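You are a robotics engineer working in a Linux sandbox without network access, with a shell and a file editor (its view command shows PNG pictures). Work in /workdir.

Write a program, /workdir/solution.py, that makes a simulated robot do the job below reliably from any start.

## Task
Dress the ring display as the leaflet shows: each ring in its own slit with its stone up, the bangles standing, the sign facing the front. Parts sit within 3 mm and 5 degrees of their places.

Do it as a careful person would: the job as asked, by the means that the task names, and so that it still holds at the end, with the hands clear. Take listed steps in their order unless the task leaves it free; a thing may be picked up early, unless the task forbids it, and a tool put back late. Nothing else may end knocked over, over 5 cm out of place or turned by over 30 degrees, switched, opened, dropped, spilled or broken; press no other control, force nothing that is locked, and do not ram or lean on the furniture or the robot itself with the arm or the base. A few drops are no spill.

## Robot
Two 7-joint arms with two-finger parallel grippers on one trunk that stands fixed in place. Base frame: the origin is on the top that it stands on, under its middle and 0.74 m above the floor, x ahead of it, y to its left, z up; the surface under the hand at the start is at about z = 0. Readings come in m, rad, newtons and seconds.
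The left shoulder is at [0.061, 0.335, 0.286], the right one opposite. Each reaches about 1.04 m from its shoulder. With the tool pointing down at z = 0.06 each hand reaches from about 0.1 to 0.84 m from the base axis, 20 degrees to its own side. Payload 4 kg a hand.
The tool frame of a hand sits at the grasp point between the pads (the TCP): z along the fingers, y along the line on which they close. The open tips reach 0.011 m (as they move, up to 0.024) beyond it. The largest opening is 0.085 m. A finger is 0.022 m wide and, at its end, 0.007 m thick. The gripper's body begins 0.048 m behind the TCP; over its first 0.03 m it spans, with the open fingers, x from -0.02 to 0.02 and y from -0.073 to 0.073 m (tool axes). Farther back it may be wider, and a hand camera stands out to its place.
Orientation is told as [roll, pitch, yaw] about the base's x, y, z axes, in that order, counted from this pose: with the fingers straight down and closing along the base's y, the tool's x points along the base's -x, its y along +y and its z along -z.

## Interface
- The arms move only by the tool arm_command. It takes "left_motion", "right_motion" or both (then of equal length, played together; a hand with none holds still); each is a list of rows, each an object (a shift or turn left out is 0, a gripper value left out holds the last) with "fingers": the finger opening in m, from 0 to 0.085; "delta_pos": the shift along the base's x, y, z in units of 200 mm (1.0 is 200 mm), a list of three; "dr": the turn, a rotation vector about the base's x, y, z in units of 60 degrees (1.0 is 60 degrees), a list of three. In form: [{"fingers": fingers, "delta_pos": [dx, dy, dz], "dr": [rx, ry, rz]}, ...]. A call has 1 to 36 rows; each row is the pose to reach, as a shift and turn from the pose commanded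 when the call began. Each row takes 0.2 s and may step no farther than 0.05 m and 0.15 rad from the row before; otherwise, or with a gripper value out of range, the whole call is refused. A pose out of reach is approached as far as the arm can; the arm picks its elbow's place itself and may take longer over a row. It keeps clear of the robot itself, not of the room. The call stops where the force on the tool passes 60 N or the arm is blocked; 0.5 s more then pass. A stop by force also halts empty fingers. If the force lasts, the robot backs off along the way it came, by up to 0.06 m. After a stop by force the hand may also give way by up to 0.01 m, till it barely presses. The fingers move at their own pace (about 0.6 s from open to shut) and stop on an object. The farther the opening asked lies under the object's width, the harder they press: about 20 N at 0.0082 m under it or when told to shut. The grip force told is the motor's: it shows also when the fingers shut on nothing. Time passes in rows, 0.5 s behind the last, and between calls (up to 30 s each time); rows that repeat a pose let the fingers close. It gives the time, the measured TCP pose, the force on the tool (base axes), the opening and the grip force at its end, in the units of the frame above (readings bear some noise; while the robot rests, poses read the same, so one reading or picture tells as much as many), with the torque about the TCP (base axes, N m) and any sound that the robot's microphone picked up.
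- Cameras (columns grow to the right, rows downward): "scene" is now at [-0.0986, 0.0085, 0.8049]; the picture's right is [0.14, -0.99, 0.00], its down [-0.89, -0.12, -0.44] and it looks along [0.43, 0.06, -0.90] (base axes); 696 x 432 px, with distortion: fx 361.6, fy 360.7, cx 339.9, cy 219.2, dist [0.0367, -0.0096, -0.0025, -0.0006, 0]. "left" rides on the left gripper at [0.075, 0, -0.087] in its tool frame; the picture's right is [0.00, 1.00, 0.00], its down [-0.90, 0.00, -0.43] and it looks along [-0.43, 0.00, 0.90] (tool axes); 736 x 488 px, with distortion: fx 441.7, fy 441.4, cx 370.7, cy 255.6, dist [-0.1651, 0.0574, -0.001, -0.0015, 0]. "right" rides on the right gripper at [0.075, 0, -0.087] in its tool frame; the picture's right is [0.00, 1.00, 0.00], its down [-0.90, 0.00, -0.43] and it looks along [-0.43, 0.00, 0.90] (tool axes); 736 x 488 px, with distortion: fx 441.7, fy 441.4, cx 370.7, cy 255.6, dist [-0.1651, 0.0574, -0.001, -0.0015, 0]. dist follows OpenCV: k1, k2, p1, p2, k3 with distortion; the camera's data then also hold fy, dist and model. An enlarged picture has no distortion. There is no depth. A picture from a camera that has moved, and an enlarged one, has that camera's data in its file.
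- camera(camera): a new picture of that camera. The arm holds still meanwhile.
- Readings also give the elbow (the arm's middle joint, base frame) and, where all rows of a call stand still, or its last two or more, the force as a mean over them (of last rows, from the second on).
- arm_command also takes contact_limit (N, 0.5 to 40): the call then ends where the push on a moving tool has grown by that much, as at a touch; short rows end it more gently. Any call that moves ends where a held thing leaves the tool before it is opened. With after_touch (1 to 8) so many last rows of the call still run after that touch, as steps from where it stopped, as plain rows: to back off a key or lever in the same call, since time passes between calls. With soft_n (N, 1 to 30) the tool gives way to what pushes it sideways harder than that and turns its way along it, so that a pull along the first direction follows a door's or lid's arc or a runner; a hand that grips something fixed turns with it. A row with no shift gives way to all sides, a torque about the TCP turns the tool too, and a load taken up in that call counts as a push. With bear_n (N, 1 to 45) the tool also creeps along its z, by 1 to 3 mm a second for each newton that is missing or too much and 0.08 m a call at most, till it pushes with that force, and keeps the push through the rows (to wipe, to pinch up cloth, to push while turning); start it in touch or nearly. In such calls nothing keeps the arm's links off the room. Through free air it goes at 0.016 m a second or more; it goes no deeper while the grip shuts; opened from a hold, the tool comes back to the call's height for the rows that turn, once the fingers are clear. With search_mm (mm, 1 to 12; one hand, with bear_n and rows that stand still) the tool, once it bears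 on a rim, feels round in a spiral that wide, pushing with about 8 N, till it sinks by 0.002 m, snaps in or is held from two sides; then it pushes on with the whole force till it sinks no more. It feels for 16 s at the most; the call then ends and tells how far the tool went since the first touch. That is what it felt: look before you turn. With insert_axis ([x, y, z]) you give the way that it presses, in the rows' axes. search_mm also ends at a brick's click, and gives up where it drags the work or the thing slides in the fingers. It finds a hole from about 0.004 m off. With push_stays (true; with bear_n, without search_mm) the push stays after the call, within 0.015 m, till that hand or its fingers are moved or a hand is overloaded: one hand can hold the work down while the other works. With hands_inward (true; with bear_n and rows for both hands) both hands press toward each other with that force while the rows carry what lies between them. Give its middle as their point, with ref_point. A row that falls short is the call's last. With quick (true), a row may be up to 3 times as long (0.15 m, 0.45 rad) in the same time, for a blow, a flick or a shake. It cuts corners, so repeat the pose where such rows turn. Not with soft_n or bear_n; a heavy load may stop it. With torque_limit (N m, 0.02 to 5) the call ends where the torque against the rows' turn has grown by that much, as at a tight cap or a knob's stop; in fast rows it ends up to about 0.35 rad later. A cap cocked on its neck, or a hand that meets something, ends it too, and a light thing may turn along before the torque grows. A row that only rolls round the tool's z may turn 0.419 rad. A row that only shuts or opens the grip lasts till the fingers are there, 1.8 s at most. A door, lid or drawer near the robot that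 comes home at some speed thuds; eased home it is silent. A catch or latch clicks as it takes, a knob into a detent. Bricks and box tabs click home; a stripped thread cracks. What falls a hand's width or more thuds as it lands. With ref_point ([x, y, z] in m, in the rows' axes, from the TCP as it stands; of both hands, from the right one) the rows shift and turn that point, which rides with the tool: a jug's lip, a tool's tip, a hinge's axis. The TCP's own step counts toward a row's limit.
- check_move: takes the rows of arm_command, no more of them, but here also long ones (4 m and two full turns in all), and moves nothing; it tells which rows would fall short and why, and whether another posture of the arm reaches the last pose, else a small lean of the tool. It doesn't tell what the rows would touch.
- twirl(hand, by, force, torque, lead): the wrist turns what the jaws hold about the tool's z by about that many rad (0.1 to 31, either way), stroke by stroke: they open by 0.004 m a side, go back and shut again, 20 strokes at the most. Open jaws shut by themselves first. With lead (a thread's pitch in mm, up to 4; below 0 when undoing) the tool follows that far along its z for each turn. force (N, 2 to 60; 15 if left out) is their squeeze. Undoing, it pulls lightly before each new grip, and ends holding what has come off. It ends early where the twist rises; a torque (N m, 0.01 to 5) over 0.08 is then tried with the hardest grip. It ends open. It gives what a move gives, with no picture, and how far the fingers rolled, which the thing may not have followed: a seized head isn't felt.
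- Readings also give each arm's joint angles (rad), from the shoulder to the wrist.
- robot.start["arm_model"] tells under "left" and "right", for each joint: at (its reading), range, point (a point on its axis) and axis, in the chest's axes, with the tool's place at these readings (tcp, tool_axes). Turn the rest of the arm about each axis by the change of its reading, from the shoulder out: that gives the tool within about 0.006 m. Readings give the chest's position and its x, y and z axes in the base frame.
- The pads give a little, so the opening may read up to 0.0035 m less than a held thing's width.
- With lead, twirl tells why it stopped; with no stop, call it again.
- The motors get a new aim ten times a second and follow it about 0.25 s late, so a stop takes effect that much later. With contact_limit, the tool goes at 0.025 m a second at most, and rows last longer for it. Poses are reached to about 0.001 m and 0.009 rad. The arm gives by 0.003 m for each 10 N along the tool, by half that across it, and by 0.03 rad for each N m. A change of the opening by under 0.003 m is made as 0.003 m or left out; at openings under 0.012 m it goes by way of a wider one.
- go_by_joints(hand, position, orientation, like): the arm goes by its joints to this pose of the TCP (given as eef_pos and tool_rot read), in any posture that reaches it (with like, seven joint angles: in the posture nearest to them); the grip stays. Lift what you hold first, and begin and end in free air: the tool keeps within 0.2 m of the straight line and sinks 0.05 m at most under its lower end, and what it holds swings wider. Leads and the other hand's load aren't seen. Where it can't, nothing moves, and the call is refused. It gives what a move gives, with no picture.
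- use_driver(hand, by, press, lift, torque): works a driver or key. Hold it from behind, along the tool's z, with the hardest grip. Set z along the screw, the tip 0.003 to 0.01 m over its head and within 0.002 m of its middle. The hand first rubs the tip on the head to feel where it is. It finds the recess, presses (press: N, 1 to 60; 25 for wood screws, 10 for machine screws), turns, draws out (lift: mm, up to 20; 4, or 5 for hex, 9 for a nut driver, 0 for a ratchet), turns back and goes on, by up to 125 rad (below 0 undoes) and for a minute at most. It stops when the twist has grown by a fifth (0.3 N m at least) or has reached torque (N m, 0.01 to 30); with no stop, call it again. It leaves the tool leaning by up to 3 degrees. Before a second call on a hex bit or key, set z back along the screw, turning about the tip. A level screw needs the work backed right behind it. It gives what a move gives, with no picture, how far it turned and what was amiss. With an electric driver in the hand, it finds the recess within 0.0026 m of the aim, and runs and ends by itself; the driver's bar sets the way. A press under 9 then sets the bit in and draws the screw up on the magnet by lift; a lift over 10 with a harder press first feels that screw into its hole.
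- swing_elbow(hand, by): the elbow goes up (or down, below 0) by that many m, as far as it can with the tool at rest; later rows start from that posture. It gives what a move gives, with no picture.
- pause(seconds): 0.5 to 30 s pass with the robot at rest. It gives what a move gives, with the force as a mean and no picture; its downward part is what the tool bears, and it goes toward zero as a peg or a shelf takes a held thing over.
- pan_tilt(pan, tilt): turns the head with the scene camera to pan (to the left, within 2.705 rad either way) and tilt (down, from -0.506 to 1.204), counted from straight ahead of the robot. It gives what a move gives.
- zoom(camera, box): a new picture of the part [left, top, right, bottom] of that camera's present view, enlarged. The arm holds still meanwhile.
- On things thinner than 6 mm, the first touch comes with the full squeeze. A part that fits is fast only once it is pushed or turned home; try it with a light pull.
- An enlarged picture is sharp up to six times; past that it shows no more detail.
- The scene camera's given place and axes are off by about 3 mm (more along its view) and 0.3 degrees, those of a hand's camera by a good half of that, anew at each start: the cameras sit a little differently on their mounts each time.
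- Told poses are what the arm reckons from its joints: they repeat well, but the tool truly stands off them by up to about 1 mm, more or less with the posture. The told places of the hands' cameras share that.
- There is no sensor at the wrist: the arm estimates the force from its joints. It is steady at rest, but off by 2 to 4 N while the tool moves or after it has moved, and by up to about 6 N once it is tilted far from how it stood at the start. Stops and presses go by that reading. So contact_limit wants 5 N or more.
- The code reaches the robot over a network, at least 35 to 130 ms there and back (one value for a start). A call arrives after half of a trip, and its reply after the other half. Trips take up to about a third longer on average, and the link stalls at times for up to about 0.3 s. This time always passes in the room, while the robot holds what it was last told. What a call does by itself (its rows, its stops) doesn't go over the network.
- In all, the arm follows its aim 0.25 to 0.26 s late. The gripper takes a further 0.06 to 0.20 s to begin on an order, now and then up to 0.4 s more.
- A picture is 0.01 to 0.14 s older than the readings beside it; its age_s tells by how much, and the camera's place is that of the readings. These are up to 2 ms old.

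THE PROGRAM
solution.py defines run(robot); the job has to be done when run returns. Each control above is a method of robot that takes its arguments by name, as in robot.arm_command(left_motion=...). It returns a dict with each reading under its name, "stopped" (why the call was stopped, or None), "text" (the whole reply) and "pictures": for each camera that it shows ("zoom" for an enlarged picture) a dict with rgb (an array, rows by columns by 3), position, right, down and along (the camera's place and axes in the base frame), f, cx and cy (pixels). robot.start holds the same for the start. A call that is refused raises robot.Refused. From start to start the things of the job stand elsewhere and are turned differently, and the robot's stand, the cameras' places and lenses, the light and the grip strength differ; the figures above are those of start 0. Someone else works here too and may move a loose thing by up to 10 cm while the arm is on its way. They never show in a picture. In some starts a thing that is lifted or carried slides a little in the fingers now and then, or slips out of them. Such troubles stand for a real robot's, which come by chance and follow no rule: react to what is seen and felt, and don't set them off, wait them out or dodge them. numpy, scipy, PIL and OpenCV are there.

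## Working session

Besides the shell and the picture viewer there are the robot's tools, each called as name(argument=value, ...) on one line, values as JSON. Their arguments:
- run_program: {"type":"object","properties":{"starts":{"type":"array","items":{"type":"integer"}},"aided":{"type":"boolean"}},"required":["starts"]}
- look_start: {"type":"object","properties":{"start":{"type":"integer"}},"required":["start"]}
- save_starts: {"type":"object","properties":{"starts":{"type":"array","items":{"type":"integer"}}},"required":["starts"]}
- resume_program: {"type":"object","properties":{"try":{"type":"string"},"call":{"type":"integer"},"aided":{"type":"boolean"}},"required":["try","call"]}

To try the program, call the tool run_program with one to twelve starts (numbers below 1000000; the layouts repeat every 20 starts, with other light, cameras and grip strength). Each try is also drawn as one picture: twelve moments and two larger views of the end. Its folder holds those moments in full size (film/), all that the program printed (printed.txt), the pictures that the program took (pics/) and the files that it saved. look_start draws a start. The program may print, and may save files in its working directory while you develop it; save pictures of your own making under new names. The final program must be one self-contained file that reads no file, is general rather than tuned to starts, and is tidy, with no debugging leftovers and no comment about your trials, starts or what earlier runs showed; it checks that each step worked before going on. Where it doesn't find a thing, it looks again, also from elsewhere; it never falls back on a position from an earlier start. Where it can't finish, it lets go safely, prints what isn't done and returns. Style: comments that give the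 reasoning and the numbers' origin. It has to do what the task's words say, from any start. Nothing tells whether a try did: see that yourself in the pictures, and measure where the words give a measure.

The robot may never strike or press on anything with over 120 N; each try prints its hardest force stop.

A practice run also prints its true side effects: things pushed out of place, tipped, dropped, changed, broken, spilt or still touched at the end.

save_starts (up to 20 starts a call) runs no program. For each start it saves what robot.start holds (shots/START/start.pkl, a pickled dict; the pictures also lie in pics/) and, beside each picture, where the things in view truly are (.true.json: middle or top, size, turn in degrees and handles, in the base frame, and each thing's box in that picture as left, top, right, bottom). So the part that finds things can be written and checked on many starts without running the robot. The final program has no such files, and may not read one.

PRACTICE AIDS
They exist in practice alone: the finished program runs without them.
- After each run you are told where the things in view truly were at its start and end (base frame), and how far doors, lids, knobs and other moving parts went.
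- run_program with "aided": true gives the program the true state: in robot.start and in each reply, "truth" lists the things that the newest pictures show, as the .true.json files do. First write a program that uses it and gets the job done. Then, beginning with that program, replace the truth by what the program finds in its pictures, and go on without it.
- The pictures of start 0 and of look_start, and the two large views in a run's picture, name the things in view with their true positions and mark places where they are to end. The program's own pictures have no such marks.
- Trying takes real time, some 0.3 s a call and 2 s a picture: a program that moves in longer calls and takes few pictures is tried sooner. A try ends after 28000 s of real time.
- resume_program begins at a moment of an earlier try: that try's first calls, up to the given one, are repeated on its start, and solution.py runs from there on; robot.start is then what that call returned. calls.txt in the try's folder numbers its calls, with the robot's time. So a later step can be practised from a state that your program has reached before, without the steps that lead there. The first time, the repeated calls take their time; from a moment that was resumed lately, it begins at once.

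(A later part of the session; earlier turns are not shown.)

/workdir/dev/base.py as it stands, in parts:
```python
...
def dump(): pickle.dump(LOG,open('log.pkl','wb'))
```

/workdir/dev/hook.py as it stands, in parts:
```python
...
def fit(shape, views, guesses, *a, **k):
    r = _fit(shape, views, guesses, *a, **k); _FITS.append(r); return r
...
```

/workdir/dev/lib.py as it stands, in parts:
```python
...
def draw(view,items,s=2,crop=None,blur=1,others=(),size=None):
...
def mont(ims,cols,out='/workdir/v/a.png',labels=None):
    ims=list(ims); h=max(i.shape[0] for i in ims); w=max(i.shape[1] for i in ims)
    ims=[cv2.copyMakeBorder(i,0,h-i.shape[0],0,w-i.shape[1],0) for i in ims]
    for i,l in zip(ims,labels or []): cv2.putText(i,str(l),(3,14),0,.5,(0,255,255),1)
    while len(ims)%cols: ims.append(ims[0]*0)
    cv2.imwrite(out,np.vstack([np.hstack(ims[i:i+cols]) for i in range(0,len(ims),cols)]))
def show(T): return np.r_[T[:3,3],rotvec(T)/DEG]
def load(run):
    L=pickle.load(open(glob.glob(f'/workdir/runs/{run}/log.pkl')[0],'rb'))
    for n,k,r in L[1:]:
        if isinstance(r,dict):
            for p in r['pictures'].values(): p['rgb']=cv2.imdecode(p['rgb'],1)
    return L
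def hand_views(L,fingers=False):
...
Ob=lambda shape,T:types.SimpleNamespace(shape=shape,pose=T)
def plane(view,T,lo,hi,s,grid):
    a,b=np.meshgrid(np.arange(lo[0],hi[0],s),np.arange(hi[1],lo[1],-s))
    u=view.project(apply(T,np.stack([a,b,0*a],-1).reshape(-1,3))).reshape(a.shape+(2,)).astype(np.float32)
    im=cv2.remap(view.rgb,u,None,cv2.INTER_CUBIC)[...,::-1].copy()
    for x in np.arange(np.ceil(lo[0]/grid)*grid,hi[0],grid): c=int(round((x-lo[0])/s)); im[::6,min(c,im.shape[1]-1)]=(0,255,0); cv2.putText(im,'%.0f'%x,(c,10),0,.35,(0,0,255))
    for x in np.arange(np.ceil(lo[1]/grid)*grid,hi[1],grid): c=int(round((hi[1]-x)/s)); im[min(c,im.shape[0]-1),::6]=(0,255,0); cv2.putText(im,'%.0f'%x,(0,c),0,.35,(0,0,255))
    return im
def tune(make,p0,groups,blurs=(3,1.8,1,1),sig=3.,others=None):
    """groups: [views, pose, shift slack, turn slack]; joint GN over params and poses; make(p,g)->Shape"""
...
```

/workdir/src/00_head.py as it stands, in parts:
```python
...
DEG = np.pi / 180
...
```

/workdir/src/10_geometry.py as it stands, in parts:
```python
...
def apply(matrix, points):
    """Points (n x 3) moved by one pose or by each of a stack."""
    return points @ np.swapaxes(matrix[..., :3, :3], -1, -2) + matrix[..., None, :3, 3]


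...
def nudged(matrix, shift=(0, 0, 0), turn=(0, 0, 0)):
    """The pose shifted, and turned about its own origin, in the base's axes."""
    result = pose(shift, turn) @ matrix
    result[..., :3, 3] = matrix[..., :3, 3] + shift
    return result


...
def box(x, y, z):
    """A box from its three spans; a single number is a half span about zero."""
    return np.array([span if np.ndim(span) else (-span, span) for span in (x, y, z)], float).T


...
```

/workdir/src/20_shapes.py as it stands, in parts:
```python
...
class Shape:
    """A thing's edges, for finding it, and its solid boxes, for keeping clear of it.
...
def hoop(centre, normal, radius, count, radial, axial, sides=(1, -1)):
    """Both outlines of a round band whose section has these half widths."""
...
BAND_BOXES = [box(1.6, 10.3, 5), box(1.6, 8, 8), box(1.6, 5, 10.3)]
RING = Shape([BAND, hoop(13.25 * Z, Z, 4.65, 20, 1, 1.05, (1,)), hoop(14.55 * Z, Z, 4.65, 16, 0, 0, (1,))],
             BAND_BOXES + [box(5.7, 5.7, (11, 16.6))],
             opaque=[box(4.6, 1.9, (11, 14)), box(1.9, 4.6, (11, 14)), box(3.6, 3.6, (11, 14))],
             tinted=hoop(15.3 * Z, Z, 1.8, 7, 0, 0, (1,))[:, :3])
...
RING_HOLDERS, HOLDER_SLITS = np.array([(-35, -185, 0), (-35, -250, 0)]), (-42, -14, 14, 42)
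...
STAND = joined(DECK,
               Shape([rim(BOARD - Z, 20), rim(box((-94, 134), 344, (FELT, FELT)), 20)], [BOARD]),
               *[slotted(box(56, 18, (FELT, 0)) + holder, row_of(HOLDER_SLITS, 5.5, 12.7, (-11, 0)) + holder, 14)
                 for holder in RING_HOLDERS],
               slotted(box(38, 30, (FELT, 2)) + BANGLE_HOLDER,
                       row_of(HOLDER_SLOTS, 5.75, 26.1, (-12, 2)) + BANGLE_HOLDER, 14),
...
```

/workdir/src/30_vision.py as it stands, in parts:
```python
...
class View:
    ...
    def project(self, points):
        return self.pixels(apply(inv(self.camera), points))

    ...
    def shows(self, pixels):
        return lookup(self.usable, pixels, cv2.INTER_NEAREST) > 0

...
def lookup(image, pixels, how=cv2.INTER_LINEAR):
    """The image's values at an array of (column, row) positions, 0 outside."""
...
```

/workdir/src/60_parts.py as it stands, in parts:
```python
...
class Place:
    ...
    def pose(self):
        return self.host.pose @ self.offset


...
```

```bash
cd /workdir && grep -v SURVEY runs/012_start0/events.txt | cut -c1-190 | head -75; tail -1 runs/012_start0/events.txt
```

```text
  15   13.4 MOVE frame (194.9 287.2 17.4|0.8 0.1 41.0) right w45 c0.0 tool (195.1 287.0 38.6|-0.8 -0.1 -139.0) -> (258.5 84.1 49.7|0.0 -0.0 179.9) 
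  21   44.1   calibrate right q0.84 c1.00 s0.54 [ 75.2   2.1 -88.6]
  21   44.1   anchor right True q0.80 c0.35 s0.17 bias [4.3 1.1 0. ]
  26   50.9   anchor right False q0.26 c0.02 s0.01 bias [4.3 1.1 0. ]
  26   50.9   see frame (193.7 287.3 18.4|-3.2 0.2 -139.2) d (0.8 -0.9 1.0|-2.3 0.3 -0.2) q0.56 c0.80 s0.21 
  29   53.8   see frame (194.1 287.2 17.3|-1.0 1.4 -139.2) d (-0.2 0.4 -1.1|2.2 1.3 0.1) q0.53 c1.62 s0.37 
  31   57.8   grasp gap 45.2 err (-0.1 -0.0 -0.3|0.0 -0.2 0.0)
  37   64.6   anchor right True q0.74 c0.10 s0.04 bias [ 4.5  1.3 -0.2]
  37   64.6   load d (-0.1 0.0 0.9|0.4 -1.2 0.0) q0.54 c0.70 s0.16 / q0.54 c0.70 s0.16 off (-0.3 -0.3 17.3|0.6 -1.1 0.2)
  39   68.8   touch F [-0.6  1.8  1. ] off (0.2 -0.3 0.5|-0.2 0.1 0.1)
  39   68.8   release off (0.2 -0.3 0.5|-0.2 0.1 0.1) F [-0.6  1.8  1. ]
  43   72.5   anchor right True q0.79 c0.13 s0.06 bias [ 4.3  1.1 -0.1]
  43   72.5   see frame (258.4 84.0 29.4|1.1 0.7 -179.8) d (-0.1 0.4 0.3|1.3 0.5 0.2) q0.57 c0.81 s0.22 off (0.0 0.1 0.8|1.1 0.7 0.3)
  43   72.5 MOVE frame (270.5 194.7 17.7|0.6 0.0 177.5) right w45 c0.0 tool (270.5 194.9 38.8|0.6 0.0 177.5) -> (258.4 17.1 49.7|0.0 -0.0 179.9) 
  48   76.6   anchor right False q0.82 c0.07 s0.03 bias [ 4.3  1.1 -0.1]
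  48   76.6   see frame (270.4 195.0 18.2|-2.0 -0.6 -2.3) d (-0.1 0.3 0.5|-1.4 -0.6 0.1) q0.61 c0.80 s0.25 
  51   79.4   see frame (270.4 195.1 17.9|-0.4 -0.4 -2.3) d (-0.1 0.1 -0.4|1.6 0.3 0.0) q0.60 c1.62 s0.49 
  53   83.7   grasp gap 44.8 err (0.1 -0.2 -0.3|0.0 -0.3 0.0)
  59   90.0   anchor right True q0.72 c0.16 s0.07 bias [ 4.2  1.3 -0.1]
  59   90.0   load d (-0.0 0.0 0.2|0.4 0.2 -0.1) q0.54 c0.69 s0.17 / q0.53 c0.70 s0.16 off (-0.2 0.3 16.8|0.2 0.1 -0.2)
  61   94.3   touch F [-0.1  0.8  1.1] off (0.0 0.4 0.6|0.1 -0.2 -0.2)
  61   94.3   release off (0.0 0.4 0.6|0.1 -0.2 -0.2) F [-0.1  0.8  1.1]
  65   97.8   anchor right True q0.77 c0.20 s0.09 bias [ 4.4  1.1 -0.2]
  65   97.8   see frame (258.4 17.2 28.8|-0.7 -0.1 -0.2) d (-0.0 -0.3 -0.4|-0.8 0.1 0.1) q0.53 c0.80 s0.18 off (0.0 0.1 0.2|-0.7 -0.1 -0.1)
  65   97.8 MOVE pad (382.2 318.5 17.8|-0.3 -0.6 86.1) right w39 c0.0 tool (381.8 314.5 44.4|0.3 12.6 -93.9) -> (254.3 84.6 63.9|1.1 12.7 -179.6) 
  70  104.4   anchor right False q0.31 c0.03 s0.01 bias [ 4.4  1.1 -0.2]
  70  104.4   see pad (382.3 319.3 17.8|-0.3 -0.4 -94.0) d (-0.8 -0.0 0.0|-0.6 -1.0 -0.1) q0.83 c0.79 s0.42 
  73  107.2   see pad (382.4 319.3 17.9|-0.2 -0.2 -94.0) d (-0.0 0.1 0.0|0.1 0.2 -0.0) q0.83 c1.59 s0.84 
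  75  111.8   grasp gap 39.2 err (-0.2 -0.1 -0.1|-0.0 -0.1 -0.0)
  81  120.1   anchor right True q0.71 c0.12 s0.05 bias [ 4.6  0.7 -0.2]
  81  120.1   load d (0.2 0.0 -0.2|0.1 -0.2 -0.0) q0.70 c0.79 s0.31 / q0.71 c0.74 s0.31 off (-0.1 0.4 26.7|0.0 -0.1 0.1)
  83  124.3   release off (-0.1 -0.1 4.7|0.0 0.0 0.1) F [0.5 0.5 0.4]
  87  127.8   anchor right True q0.73 c0.15 s0.06 bias [4.4 0.9 0.2]
  87  127.8   see pad (258.2 84.6 32.7|-0.0 -1.1 -179.7) d (0.2 -0.3 -0.3|-1.2 -1.7 0.1) q0.84 c0.79 s0.42 off (0.2 -0.5 -0.1|-1.1 -1.7 0.2)
  87  127.8 MOVE pad (417.3 147.6 16.3|9.2 6.5 55.8) right w39 c0.0 tool (422.1 147.6 40.7|-9.2 -6.5 -124.2) -> (258.4 17.5 61.6|0.7 0.1 179.8) 
  92  134.1   anchor right False q0.69 c0.07 s0.03 bias [4.4 0.9 0.2]
  92  134.1   see pad (417.2 148.1 17.0|-9.6 -7.2 -124.4) d (-0.4 -0.5 0.6|-0.4 -0.7 -0.3) q0.81 c0.85 s0.43 
  95  137.0   see pad (417.5 147.8 16.8|-9.4 -7.2 -124.6) d (0.1 0.5 -0.2|0.2 -0.0 -0.2) q0.67 c1.70 s0.63 
  97  140.6   grasp gap 39.2 err (0.3 0.1 -0.3|-0.2 -0.1 -0.2)
 103  148.2   anchor right True q0.76 c0.21 s0.10 bias [ 4.2  1.2 -0.2]
 103  148.2   load d (-0.2 -0.0 -0.1|-0.6 0.1 -0.1) q0.73 c0.79 s0.34 / q0.73 c0.79 s0.34 off (0.1 0.3 26.4|-0.8 0.2 0.2)
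 105  152.4   release off (-0.3 0.3 4.4|0.0 0.1 -0.2) F [ 0.1  0.5 -0.1]
 109  155.7   anchor right True q0.79 c0.23 s0.11 bias [ 4.4  0.9 -0.3]
 109  155.7   see pad (259.0 16.9 32.8|0.3 -0.6 179.7) d (-0.3 0.2 0.6|-0.4 -0.7 0.1) q0.81 c0.80 s0.41 off (-0.6 0.4 0.5|-0.4 -0.6 -0.1)
 109  155.7 MOVE orange ring (252.1 -184.1 25.9|-0.6 -3.5 3.0) left w12 c0.0 tool (250.0 -183.8 60.3|0.6 3.5 -177.0) -> (290.5 84.7 76.6|-0.0 -1.1 -179.7) 
 117  167.1   calibrate left q0.82 c1.00 s0.52 [ 75.5   1.5 -87.2]
 117  167.1   anchor left True q0.77 c0.26 s0.12 bias [ 4.5  0.8 -0.2]
 122  173.5   anchor left True q0.66 c0.31 s0.11 bias [ 4.4  1.  -0. ]
 122  173.5   see orange ring (250.8 -184.4 28.0|-0.5 -8.6 178.7) d (1.2 0.3 2.2|-0.8 -12.1 -4.2) q0.35 c0.64 s0.02 
 125  176.3   lose orange ring q0.29 c1.31 s-0.03
 125  176.3 TROUBLE the orange ring is not where it was
 137  182.6 MOVE orange ring (252.2 -183.7 25.9|-1.5 -3.2 3.8) left w12 c0.0 tool (250.3 -182.9 60.3|1.5 3.2 -176.2) -> (290.5 84.7 76.6|-0.0 -1.1 -179.7) 
 142  193.2   anchor left True q0.64 c0.30 s0.10 bias [ 4.4  0.7 -0.1]
 142  193.2   see orange ring (251.0 -184.7 28.3|5.7 -10.5 176.7) d (1.1 1.0 2.5|4.6 -13.8 -6.9) q0.32 c0.62 s-0.01 
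 145  196.2   lose orange ring q0.28 c1.31 s-0.03
 145  196.2 TROUBLE the orange ring is not where it was
 157  203.0 MOVE orange ring (269.0 -188.8 36.2|39.4 89.6 -157.3) left w21 c2.0 tool (270.1 -186.4 57.9|5.4 8.9 -166.3) -> (352.5 249.7 33.3|0.0 0.0 164.9)  REFUGE
 162  216.2   anchor left True q0.63 c0.30 s0.09 bias [ 4.1  1.2 -0.6]
 162  216.2   lose orange ring q0.20 c0.77 s-0.10
 162  216.2 TROUBLE the orange ring is not where it was
 174  224.0 MOVE orange ring (379.6 56.6 32.4|-0.4 31.8 179.9) left w12 c0.0 tool (361.5 56.4 61.7|0.4 -31.8 -0.1) -> (290.5 84.7 76.6|-0.0 -1.1 -179.7) 
 179  240.2   anchor left True q0.78 c0.12 s0.05 bias [ 4.6  1.1 -0.1]
 179  240.2   see orange ring (375.7 56.8 28.2|0.5 54.8 -180.0) d (5.6 -0.2 -1.5|0.8 23.0 0.3) q0.57 c0.60 s0.12 
 179  240.2 TROUBLE no room for the fingers at the orange ring
 179  240.2 MOVE orange ring (375.7 56.8 28.2|0.5 54.8 -180.0) left w12 c3.0 tool (357.6 57.1 57.0|0.3 18.8 179.7) -> (303.6 84.8 73.3|-0.0 -37.1 -179.7) 
 184  249.3   anchor left True q0.70 c0.17 s0.07 bias [ 4.5  1.  -0.3]
 184  249.3   lose orange ring q0.00 c0.70 s-0.21
 184  249.3 TROUBLE the orange ring is not where it was
 196  255.3 MOVE orange ring (379.5 40.4 32.4|-0.3 31.9 179.5) right w12 c0.0 tool (361.3 40.4 61.7|0.3 -31.9 -0.5) -> (290.5 84.7 76.6|-0.0 -1.1 -179.7) 
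 201  270.6   anchor right True q0.79 c0.14 s0.07 bias [ 4.7  1.1 -0.3]
 201  270.6   see orange ring (375.5 40.8 28.4|-0.3 -54.8 -0.2) d (-5.6 0.4 -1.3|-0.4 -23.0 0.3) q0.60 c0.60 s0.14 
 201  270.6 TROUBLE no room for the fingers at the orange ring
 201  270.6 MOVE orange ring (375.5 40.8 28.4|-0.3 -54.8 -0.2) right w12 c2.0 tool (353.5 41.1 54.7|0.2 30.8 179.7) -> (281.7 84.7 75.5|0.0 -22.9 0.3) 
 206  279.2   anchor right True q0.77 c0.15 s0.07 bias [ 3.9  0.8 -0.2]
 206  279.2   lose orange ring q0.07 c0.67 s-0.18
 295  378.9 END real 461 cpu 84
```

```bash
cd /workdir/dev && cat > t20.py <<'E'
from lib import *
L=load('012_start0'); V={v.i:v for v in hand_views(L)}
print(list(V))
ims=[]
for i in (122,125):
    v=V[i]
    S=fit(STAND,[v],pose((268,0,24.1)),2,.3*DEG); print(show(S.pose),S.quality)
    T=S.pose@pose(RING_HOLDERS[0]+(14,0,1.3))
    ims+= [draw(v,[],1)[40:500,150:650],draw(v,[(RING,T)],crop=25,others=[Ob(STAND,S.pose)],size=500)]
    u=v.project(T[None,:3,3])[0].astype(int); c=v.rgb[u[1]-65:u[1]+45,u[0]-55:u[0]+55,::-1]; ims.append(cv2.resize(c,(500,500),interpolation=cv2.INTER_CUBIC))
mont(ims,3)
E
python t20.py
```

```text
[21, 26, 29, 37, 43, 48, 51, 59, 65, 70, 73, 81, 87, 92, 95, 103, 109, 117, 122, 125, 142, 145, 162, 179, 184, 201, 206, 223, 226, 243, 248, 253, 256, 273, 278, 283, 286, 295]
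[267.34   0.15  24.21   0.03  -0.05   0.14] 0.6496654833293221
[266.98  -0.08  24.62   0.05  -0.08   0.16] 0.63377543571907
```

View /workdir/v/a.png

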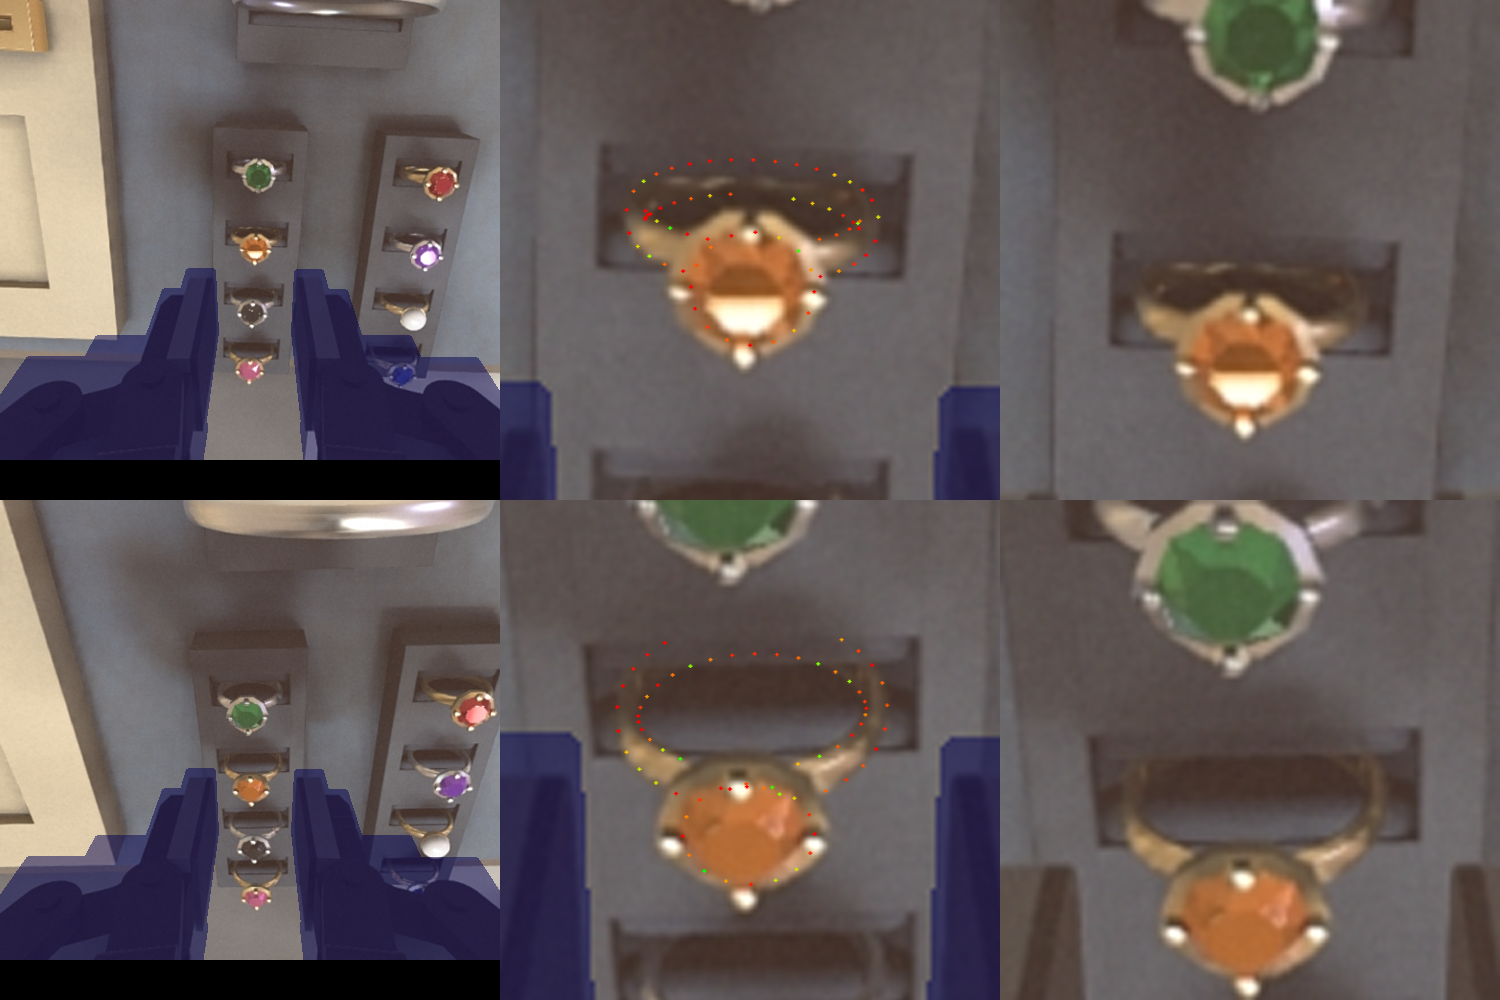

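```bash
cd /workdir/dev && cat > t21.py <<'E'
from lib import *
L=load('012_start0'); V={v.i:v for v in hand_views(L)}
def mk(p,g):
    band=hoop(0,X,p.R,32,p.br,p.ba)
    e=[band,hoop(p.bz*Z,Z,p.Rb-1,24,1,p.bh,(-1,)),hoop(p.gz*Z,Z,p.gr,16,0,0,(1,))]
    e+=[hoop(p.pz*Z+p.pr*d,Z,0,6,p.ps,p.ps,(1,)) for d in (X,-X,Y,-Y)]
    return Shape(e,BAND_BOXES+[box(5.7,5.7,(11,16.6))],opaque=[box(3.9,1.6,(11.5,13.8)),box(1.6,3.9,(11.5,13.8)),box(3,3,(11.5,13.8))])
G=[]
St={}
for i in (117,122,125,142,145,162):
    v=V[i]; S=fit(STAND,[v],pose((268,0,24.1)),2,.3*DEG); v.camera=pose((268,0,24.1))@inv(S.pose)@v.camera; print(i,show(S.pose),S.quality)
S=pose((268,0,24.1))
for h,x in [(0,14),(0,-14),(0,42),(0,-42),(1,14),(1,42)]:
    T=S@pose(RING_HOLDERS[h]+(x,0,1.5)); vs=[V[i] for i in (122,125,142,145) if V[i].shows(V[i].project(T[None,:3,3]+(0,0,12)))[0]]
    G.append([vs,T,(.6,.6,.2),1*DEG])
p0=dict(R=9.5,br=.8,ba=1.55,bz=13.25,Rb=5.7,bh=1.05,gz=14.8,gr=4.5,pz=15.8,pr=5,ps=.7)
p,Ts=tune(mk,p0,G,others=lambda g:[Ob(STAND,S)],sig=1)
for g,T in zip(G,Ts): print(show(inv(g[1])@T))
sh=mk(p,0)
mont([draw(v,[(sh,T)],crop=8,others=[Ob(STAND,S)],size=375) for g,T in zip(G,Ts) for v in g[0][:2]],4)
E
python t21.py; python - <<'E'
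import json
for s in range(20):
    t=json.load(open(f'/workdir/shots/{s}/pics/000_scene.true.json'))['things']
    print(s,[(x['tilt'],round(x['yaw']%180-90)) for x in t if 'cocktail' in x['name']],[(x['tilt'],round(x['yaw']%180-90)) for x in t if 'display bangle' in x['name'] or 'sign' in x['name']])
E
```

```text
117 [267.78   0.37  24.24   0.01   0.03   0.23] 0.6518579645112835
122 [267.34   0.15  24.21   0.03  -0.05   0.14] 0.6496654833293221
125 [266.98  -0.08  24.62   0.05  -0.08   0.16] 0.63377543571907
142 [267.04   0.52  24.29   0.03  -0.04   0.23] 0.6342301682463013
145 [267.47   0.21  24.54   0.11  -0.1    0.09] 0.6159026632952664
162 [267.45  -0.18  24.53  -0.07  -0.08   0.21] 0.6149289505537752
R=9.54(0.02) br=0.65(0.03) ba=1.25(0.02) bz=14.03(0.05) Rb=5.25(0.02) bh=0.92(0.06) gz=14.13(0.06) gr=5.37(0.02) pz=16.57(0.07) pr=5.89(0.03) ps=0.01(0.02) | q 0.31
[ 0.17  0.06  0.13 -0.11  2.44  1.13]
[ 0.4   0.18  0.16 -4.38  0.73 -0.44]
[0.05 0.25 0.05 2.05 1.   0.14]
[-0.33 -0.11 -0.23 -1.22  3.18  0.38]
[ 0.49  0.15  0.13 -2.16  2.66  0.97]
[ 0.26  0.21 -0.39 -1.26  2.26  1.02]
0 [(1, 0), (1, 0), (1, 0), (1, 0), (1, 0), (1, 0), (1, 0), (1, 0)] [(0, 0), (0, 0), (3, 0)]
1 [(1, 0), (1, 0), (1, 0), (1, 0), (1, 0), (1, 0), (1, 0), (1, 0)] [(0, 0), (0, 0), (3, 0)]
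2 [(1, 0), (1, 0), (1, 0), (1, 0)] [(0, 0), (0, 0), (3, 0)]
3 [(1, 0), (1, 0), (1, 0), (1, 0), (1, 0), (1, 0), (1, 0), (1, 0)] [(0, 0), (0, 0), (3, 0)]
4 [(1, 0), (80, 75), (1, 0), (1, 0), (1, 0), (1, 0), (1, 0), (1, 0)] [(0, 0), (0, 0), (3, 0)]
5 [(1, 0), (1, 0), (1, 0), (1, 0), (80, -41), (1, 0), (1, 0), (1, 0)] [(0, 0), (0, 0), (3, 0)]
6 [(1, 0), (1, 0), (1, 0), (1, 0), (1, 0), (1, 0), (1, 0), (1, 0)] [(0, 0), (0, 0), (3, 0)]
7 [(1, 0), (1, 0), (1, 0), (1, 0), (1, 0), (1, 0), (1, 0), (1, 0)] [(0, 0), (0, 0), (3, 0)]
8 [(1, 0), (1, 0), (1, 0), (1, 0), (1, 0), (1, 0), (1, 0), (1, 0)] [(0, 0), (0, 0), (3, 0)]
9 [(1, 0), (1, 0), (1, 0), (1, 0), (1, 0), (1, 0)] [(0, 0), (0, 0), (3, 0)]
10 [(1, 0), (1, 0), (1, 0), (1, 0), (1, 0), (1, 0), (1, 0), (1, 0)] [(0, 0), (0, 0), (3, 0)]
11 [(1, 0), (1, 0), (1, 0), (1, 0), (1, 0), (1, 0), (1, 0), (1, 0)] [(0, 0), (0, 0), (3, 0)]
12 [(1, 0), (1, 0)] [(0, 0), (0, 0), (3, 0)]
13 [(1, 0), (1, 0), (1, 0), (1, 0), (1, 0), (1, 0), (1, 0), (1, 0)] [(0, 0), (0, 0), (3, 0)]
14 [(1, 0), (1, 0), (1, 0), (1, 0), (1, 0), (32, 14), (1, 0), (1, 0)] [(0, 0), (0, 0), (4, 0)]
15 [(1, 0), (1, 0), (1, 0), (1, 0), (1, 0), (1, 0), (1, 0), (1, 0)] [(0, 0), (0, 0), (3, 0)]
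16 [(1, 0), (1, 0), (1, 0), (1, 0), (1, 0), (1, 0)] [(0, 0), (0, 0), (3, 0)]
17 [(1, 0), (1, 0), (1, 0), (1, 0), (1, 0), (1, 0), (1, 0), (1, 0)] [(0, 0), (0, 0), (3, 0)]
18 [(1, 0), (1, 0), (1, 0), (1, 0), (1, 0), (1, 0), (1, 0), (1, 0)] [(0, 0), (0, 0), (3, 0)]
19 [(1, 0), (1, 0), (1, 0), (1, 0), (1, 0), (1, 0)] [(0, 0), (0, 0), (3, 0)]
```

View /workdir/v/a.png

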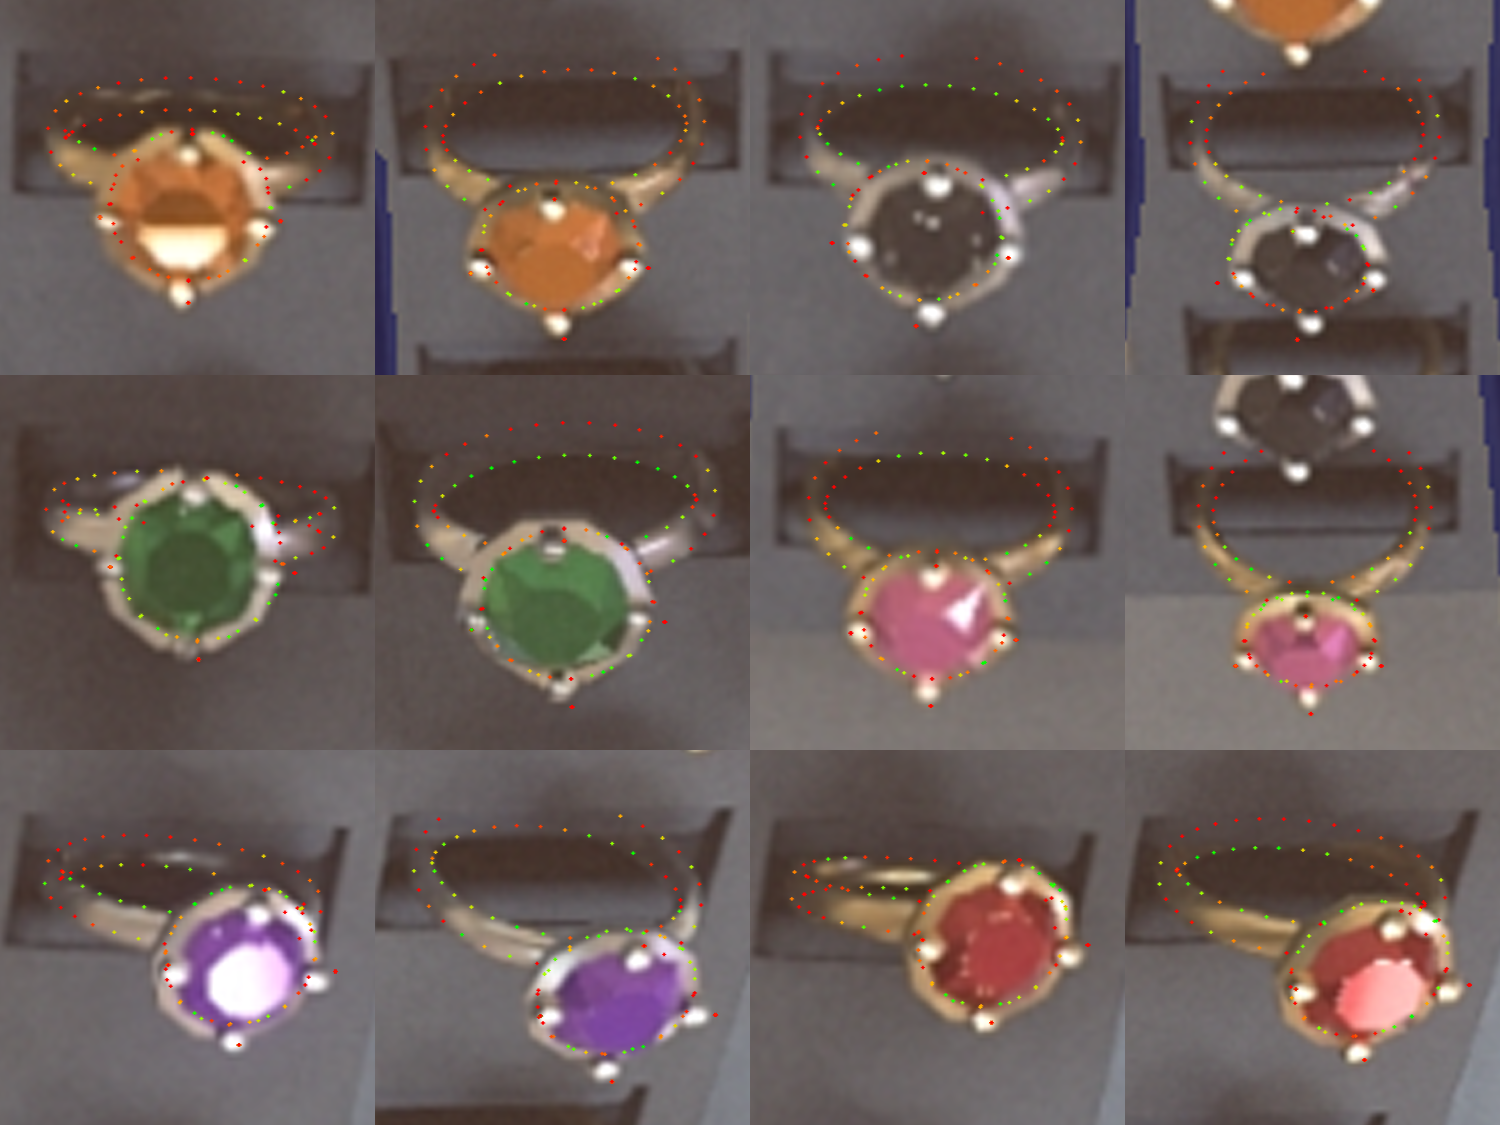

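```bash
cd /workdir/dev && cat > t22.py <<'E'
from lib import *
from scipy.optimize import least_squares
L=load('012_start0'); V={v.i:v for v in hand_views(L)}
S=pose((268,0,24.1)); I=(117,122,125,142,145)
for i in I:
    v=V[i]; F=fit(STAND,[v],S,2,.3*DEG); v.camera=S@inv(F.pose)@v.camera
obs=[]; R=[(0,14),(0,-14),(0,42),(0,-42),(1,14),(1,42)]; D=np.array([X,-X,Y,-Y])
for r,(h,x) in enumerate(R):
    T=S@pose(RING_HOLDERS[h]+(x,0,1.5))
    for k,i in enumerate(I[1:]):
        v=V[i]; g=cv2.GaussianBlur(v.rgb.min(2).astype(np.float32),(0,0),1.); g=g-cv2.GaussianBlur(g,(0,0),2.5)
        for j,d in enumerate(D):
            u=v.project(apply(T,(5*d+16*Z)[None]))
            if not v.shows(u)[0]: continue
            gr=u[0]+np.stack(np.meshgrid(*[np.arange(-4,4.01,.1)]*2),-1); val=lookup(g,gr,cv2.INTER_CUBIC); m=np.unravel_index(val.argmax(),val.shape)
            if val[m]>15: obs.append((r,k,j,T,v,gr[m]))
def res(p):
    o=[]
    for r,k,j,T,v,u in obs: o+=list(v.project(apply(T@pose(p[2+6*r:][:3],p[2+6*r:][3:6]*DEG),(p[0]*D[j]+p[1]*Z)[None])+p[38+3*k:][:3])[0]-u)
    return np.r_[o,(p[2:38].reshape(-1,6)/[.3,.3,.05,1,1,1]).ravel()*.4,p[38:]/.3*.4]
s=least_squares(res,np.r_[5,16,np.zeros(48)],loss='soft_l1',f_scale=.5); p=s.x; print(len(obs),p[:2],np.median(abs(s.fun)));print(p[2:38].reshape(-1,6),p[38:].reshape(-1,3))
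for k,i in enumerate(I[1:]): V[i].camera=nudged(V[i].camera,-p[38+3*k:][:3])
Ts=[S@pose(RING_HOLDERS[h]+(x,0,1.5))@pose(p[2+6*r:][:3],p[2+6*r:][3:6]*DEG) for r,(h,x) in enumerate(R)]
pickle.dump((Ts,[(i,V[i].camera) for i in I[1:]]),open('ring012.pkl','wb'))
ims=[]
for z in (14.3,):
  for r in (1,2,3,4):
    for i in (122,125): ims.append(plane(V[i],Ts[r]@pose(z*Z),(-8,-8),(8,8),16/370,2))
mont(ims,4)
E
python t22.py
```

```text
96 [ 5.   15.35] 0.09369733637647618
[[-0.08  0.13 -0.   -0.53  0.02 -0.23]
 [-0.07  0.05  0.01 -0.91 -0.16 -0.22]
 [-0.06  0.05 -0.   -0.85 -0.09 -0.04]
 [ 0.1   0.07  0.01 -0.57 -0.82 -0.49]
 [-0.05  0.02 -0.   -1.09 -0.01  0.01]
 [-0.07  0.15 -0.01 -1.07 -0.01  0.11]] [[-0.13  0.13 -0.05]
 [-0.04  0.11 -0.01]
 [-0.13  0.11 -0.01]
 [ 0.05  0.13  0.07]]
```

View /workdir/v/a.png

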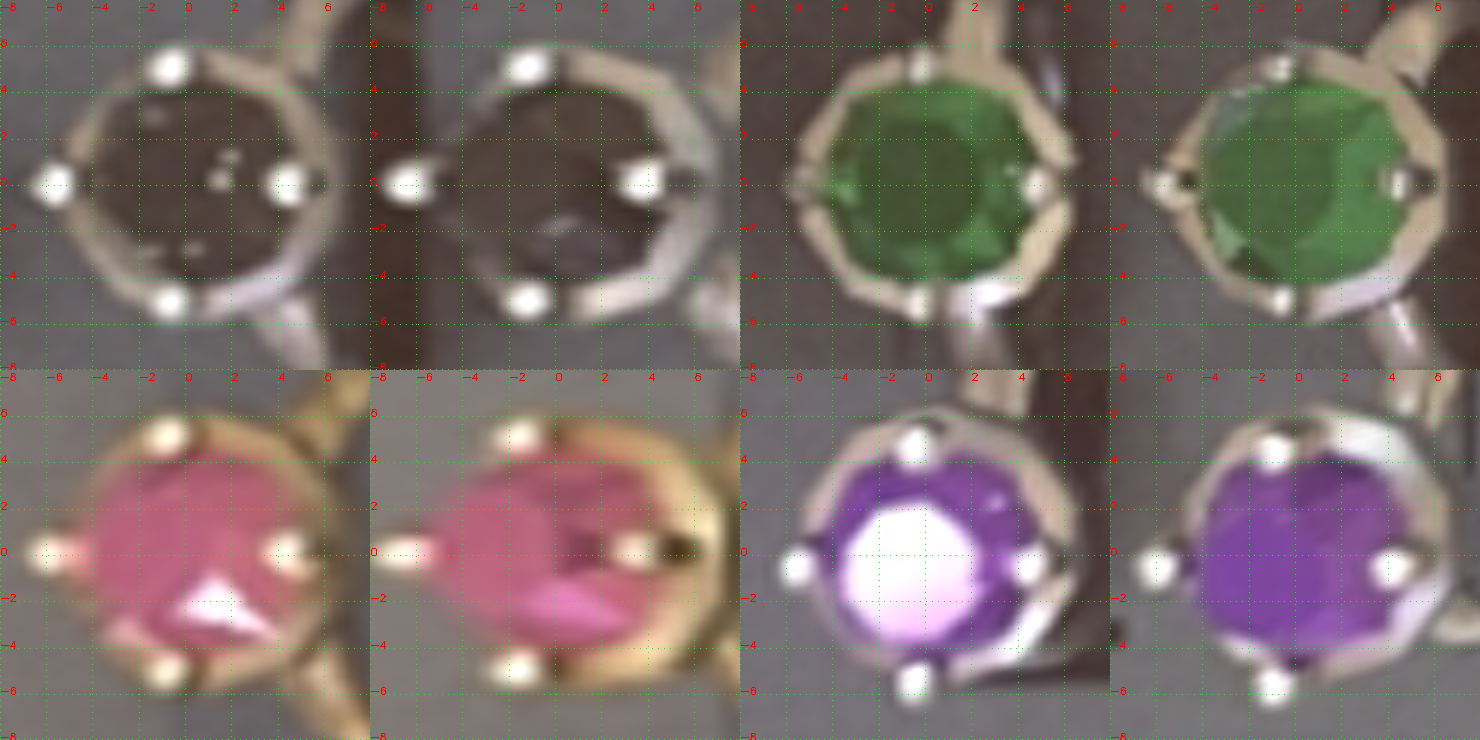

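```bash
cd /workdir/dev && cat > t21.py <<'E'
from lib import *
L=load('012_start0'); V={v.i:v for v in hand_views(L)}
Ts,cams=pickle.load(open('ring012.pkl','rb')); S=pose((268,0,24.1))
for i,c in cams: V[i].camera=c
def mk(p,g):
    band=hoop(0,X,p.R,32,p.br,p.ba)
    e=[band,hoop(p.bz*Z,Z,p.Rb-.8,30,.8,.9,(-1,)),hoop(p.gz*Z,Z,p.gr,24,0,0,(1,))]
    return Shape(e,BAND_BOXES+[box(5.7,5.7,(11,16.6))],opaque=[box(3.9,1.6,(11.5,14)),box(1.6,3.9,(11.5,14)),box(3,3,(11.5,14))])
G=[]
for T in Ts:
    vs=[V[i] for i in (122,125,142,145) if V[i].shows(V[i].project(T[None,:3,3]+(0,0,12)))[0]]
    G.append([vs,T,.01,.01*DEG])
p0=dict(R=9.5,br=.8,ba=1.3,bz=13.5,Rb=5.7,gz=14.3,gr=4.4)
p,Ts=tune(mk,p0,G,others=lambda g:[Ob(STAND,S)],sig=1,blurs=(1,1))
sh=mk(p,0)
mont([draw(v,[(sh,T)],crop=8,others=[Ob(STAND,S)],size=375) for g,T in zip(G,Ts) for v in g[0][:2]][:8],4)
E
python t21.py
```

```text
R=9.35(0.01) br=0.87(0.02) ba=1.09(0.02) bz=13.19(0.02) Rb=5.80(0.01) gz=13.89(0.02) gr=4.67(0.01) | q 0.37
```

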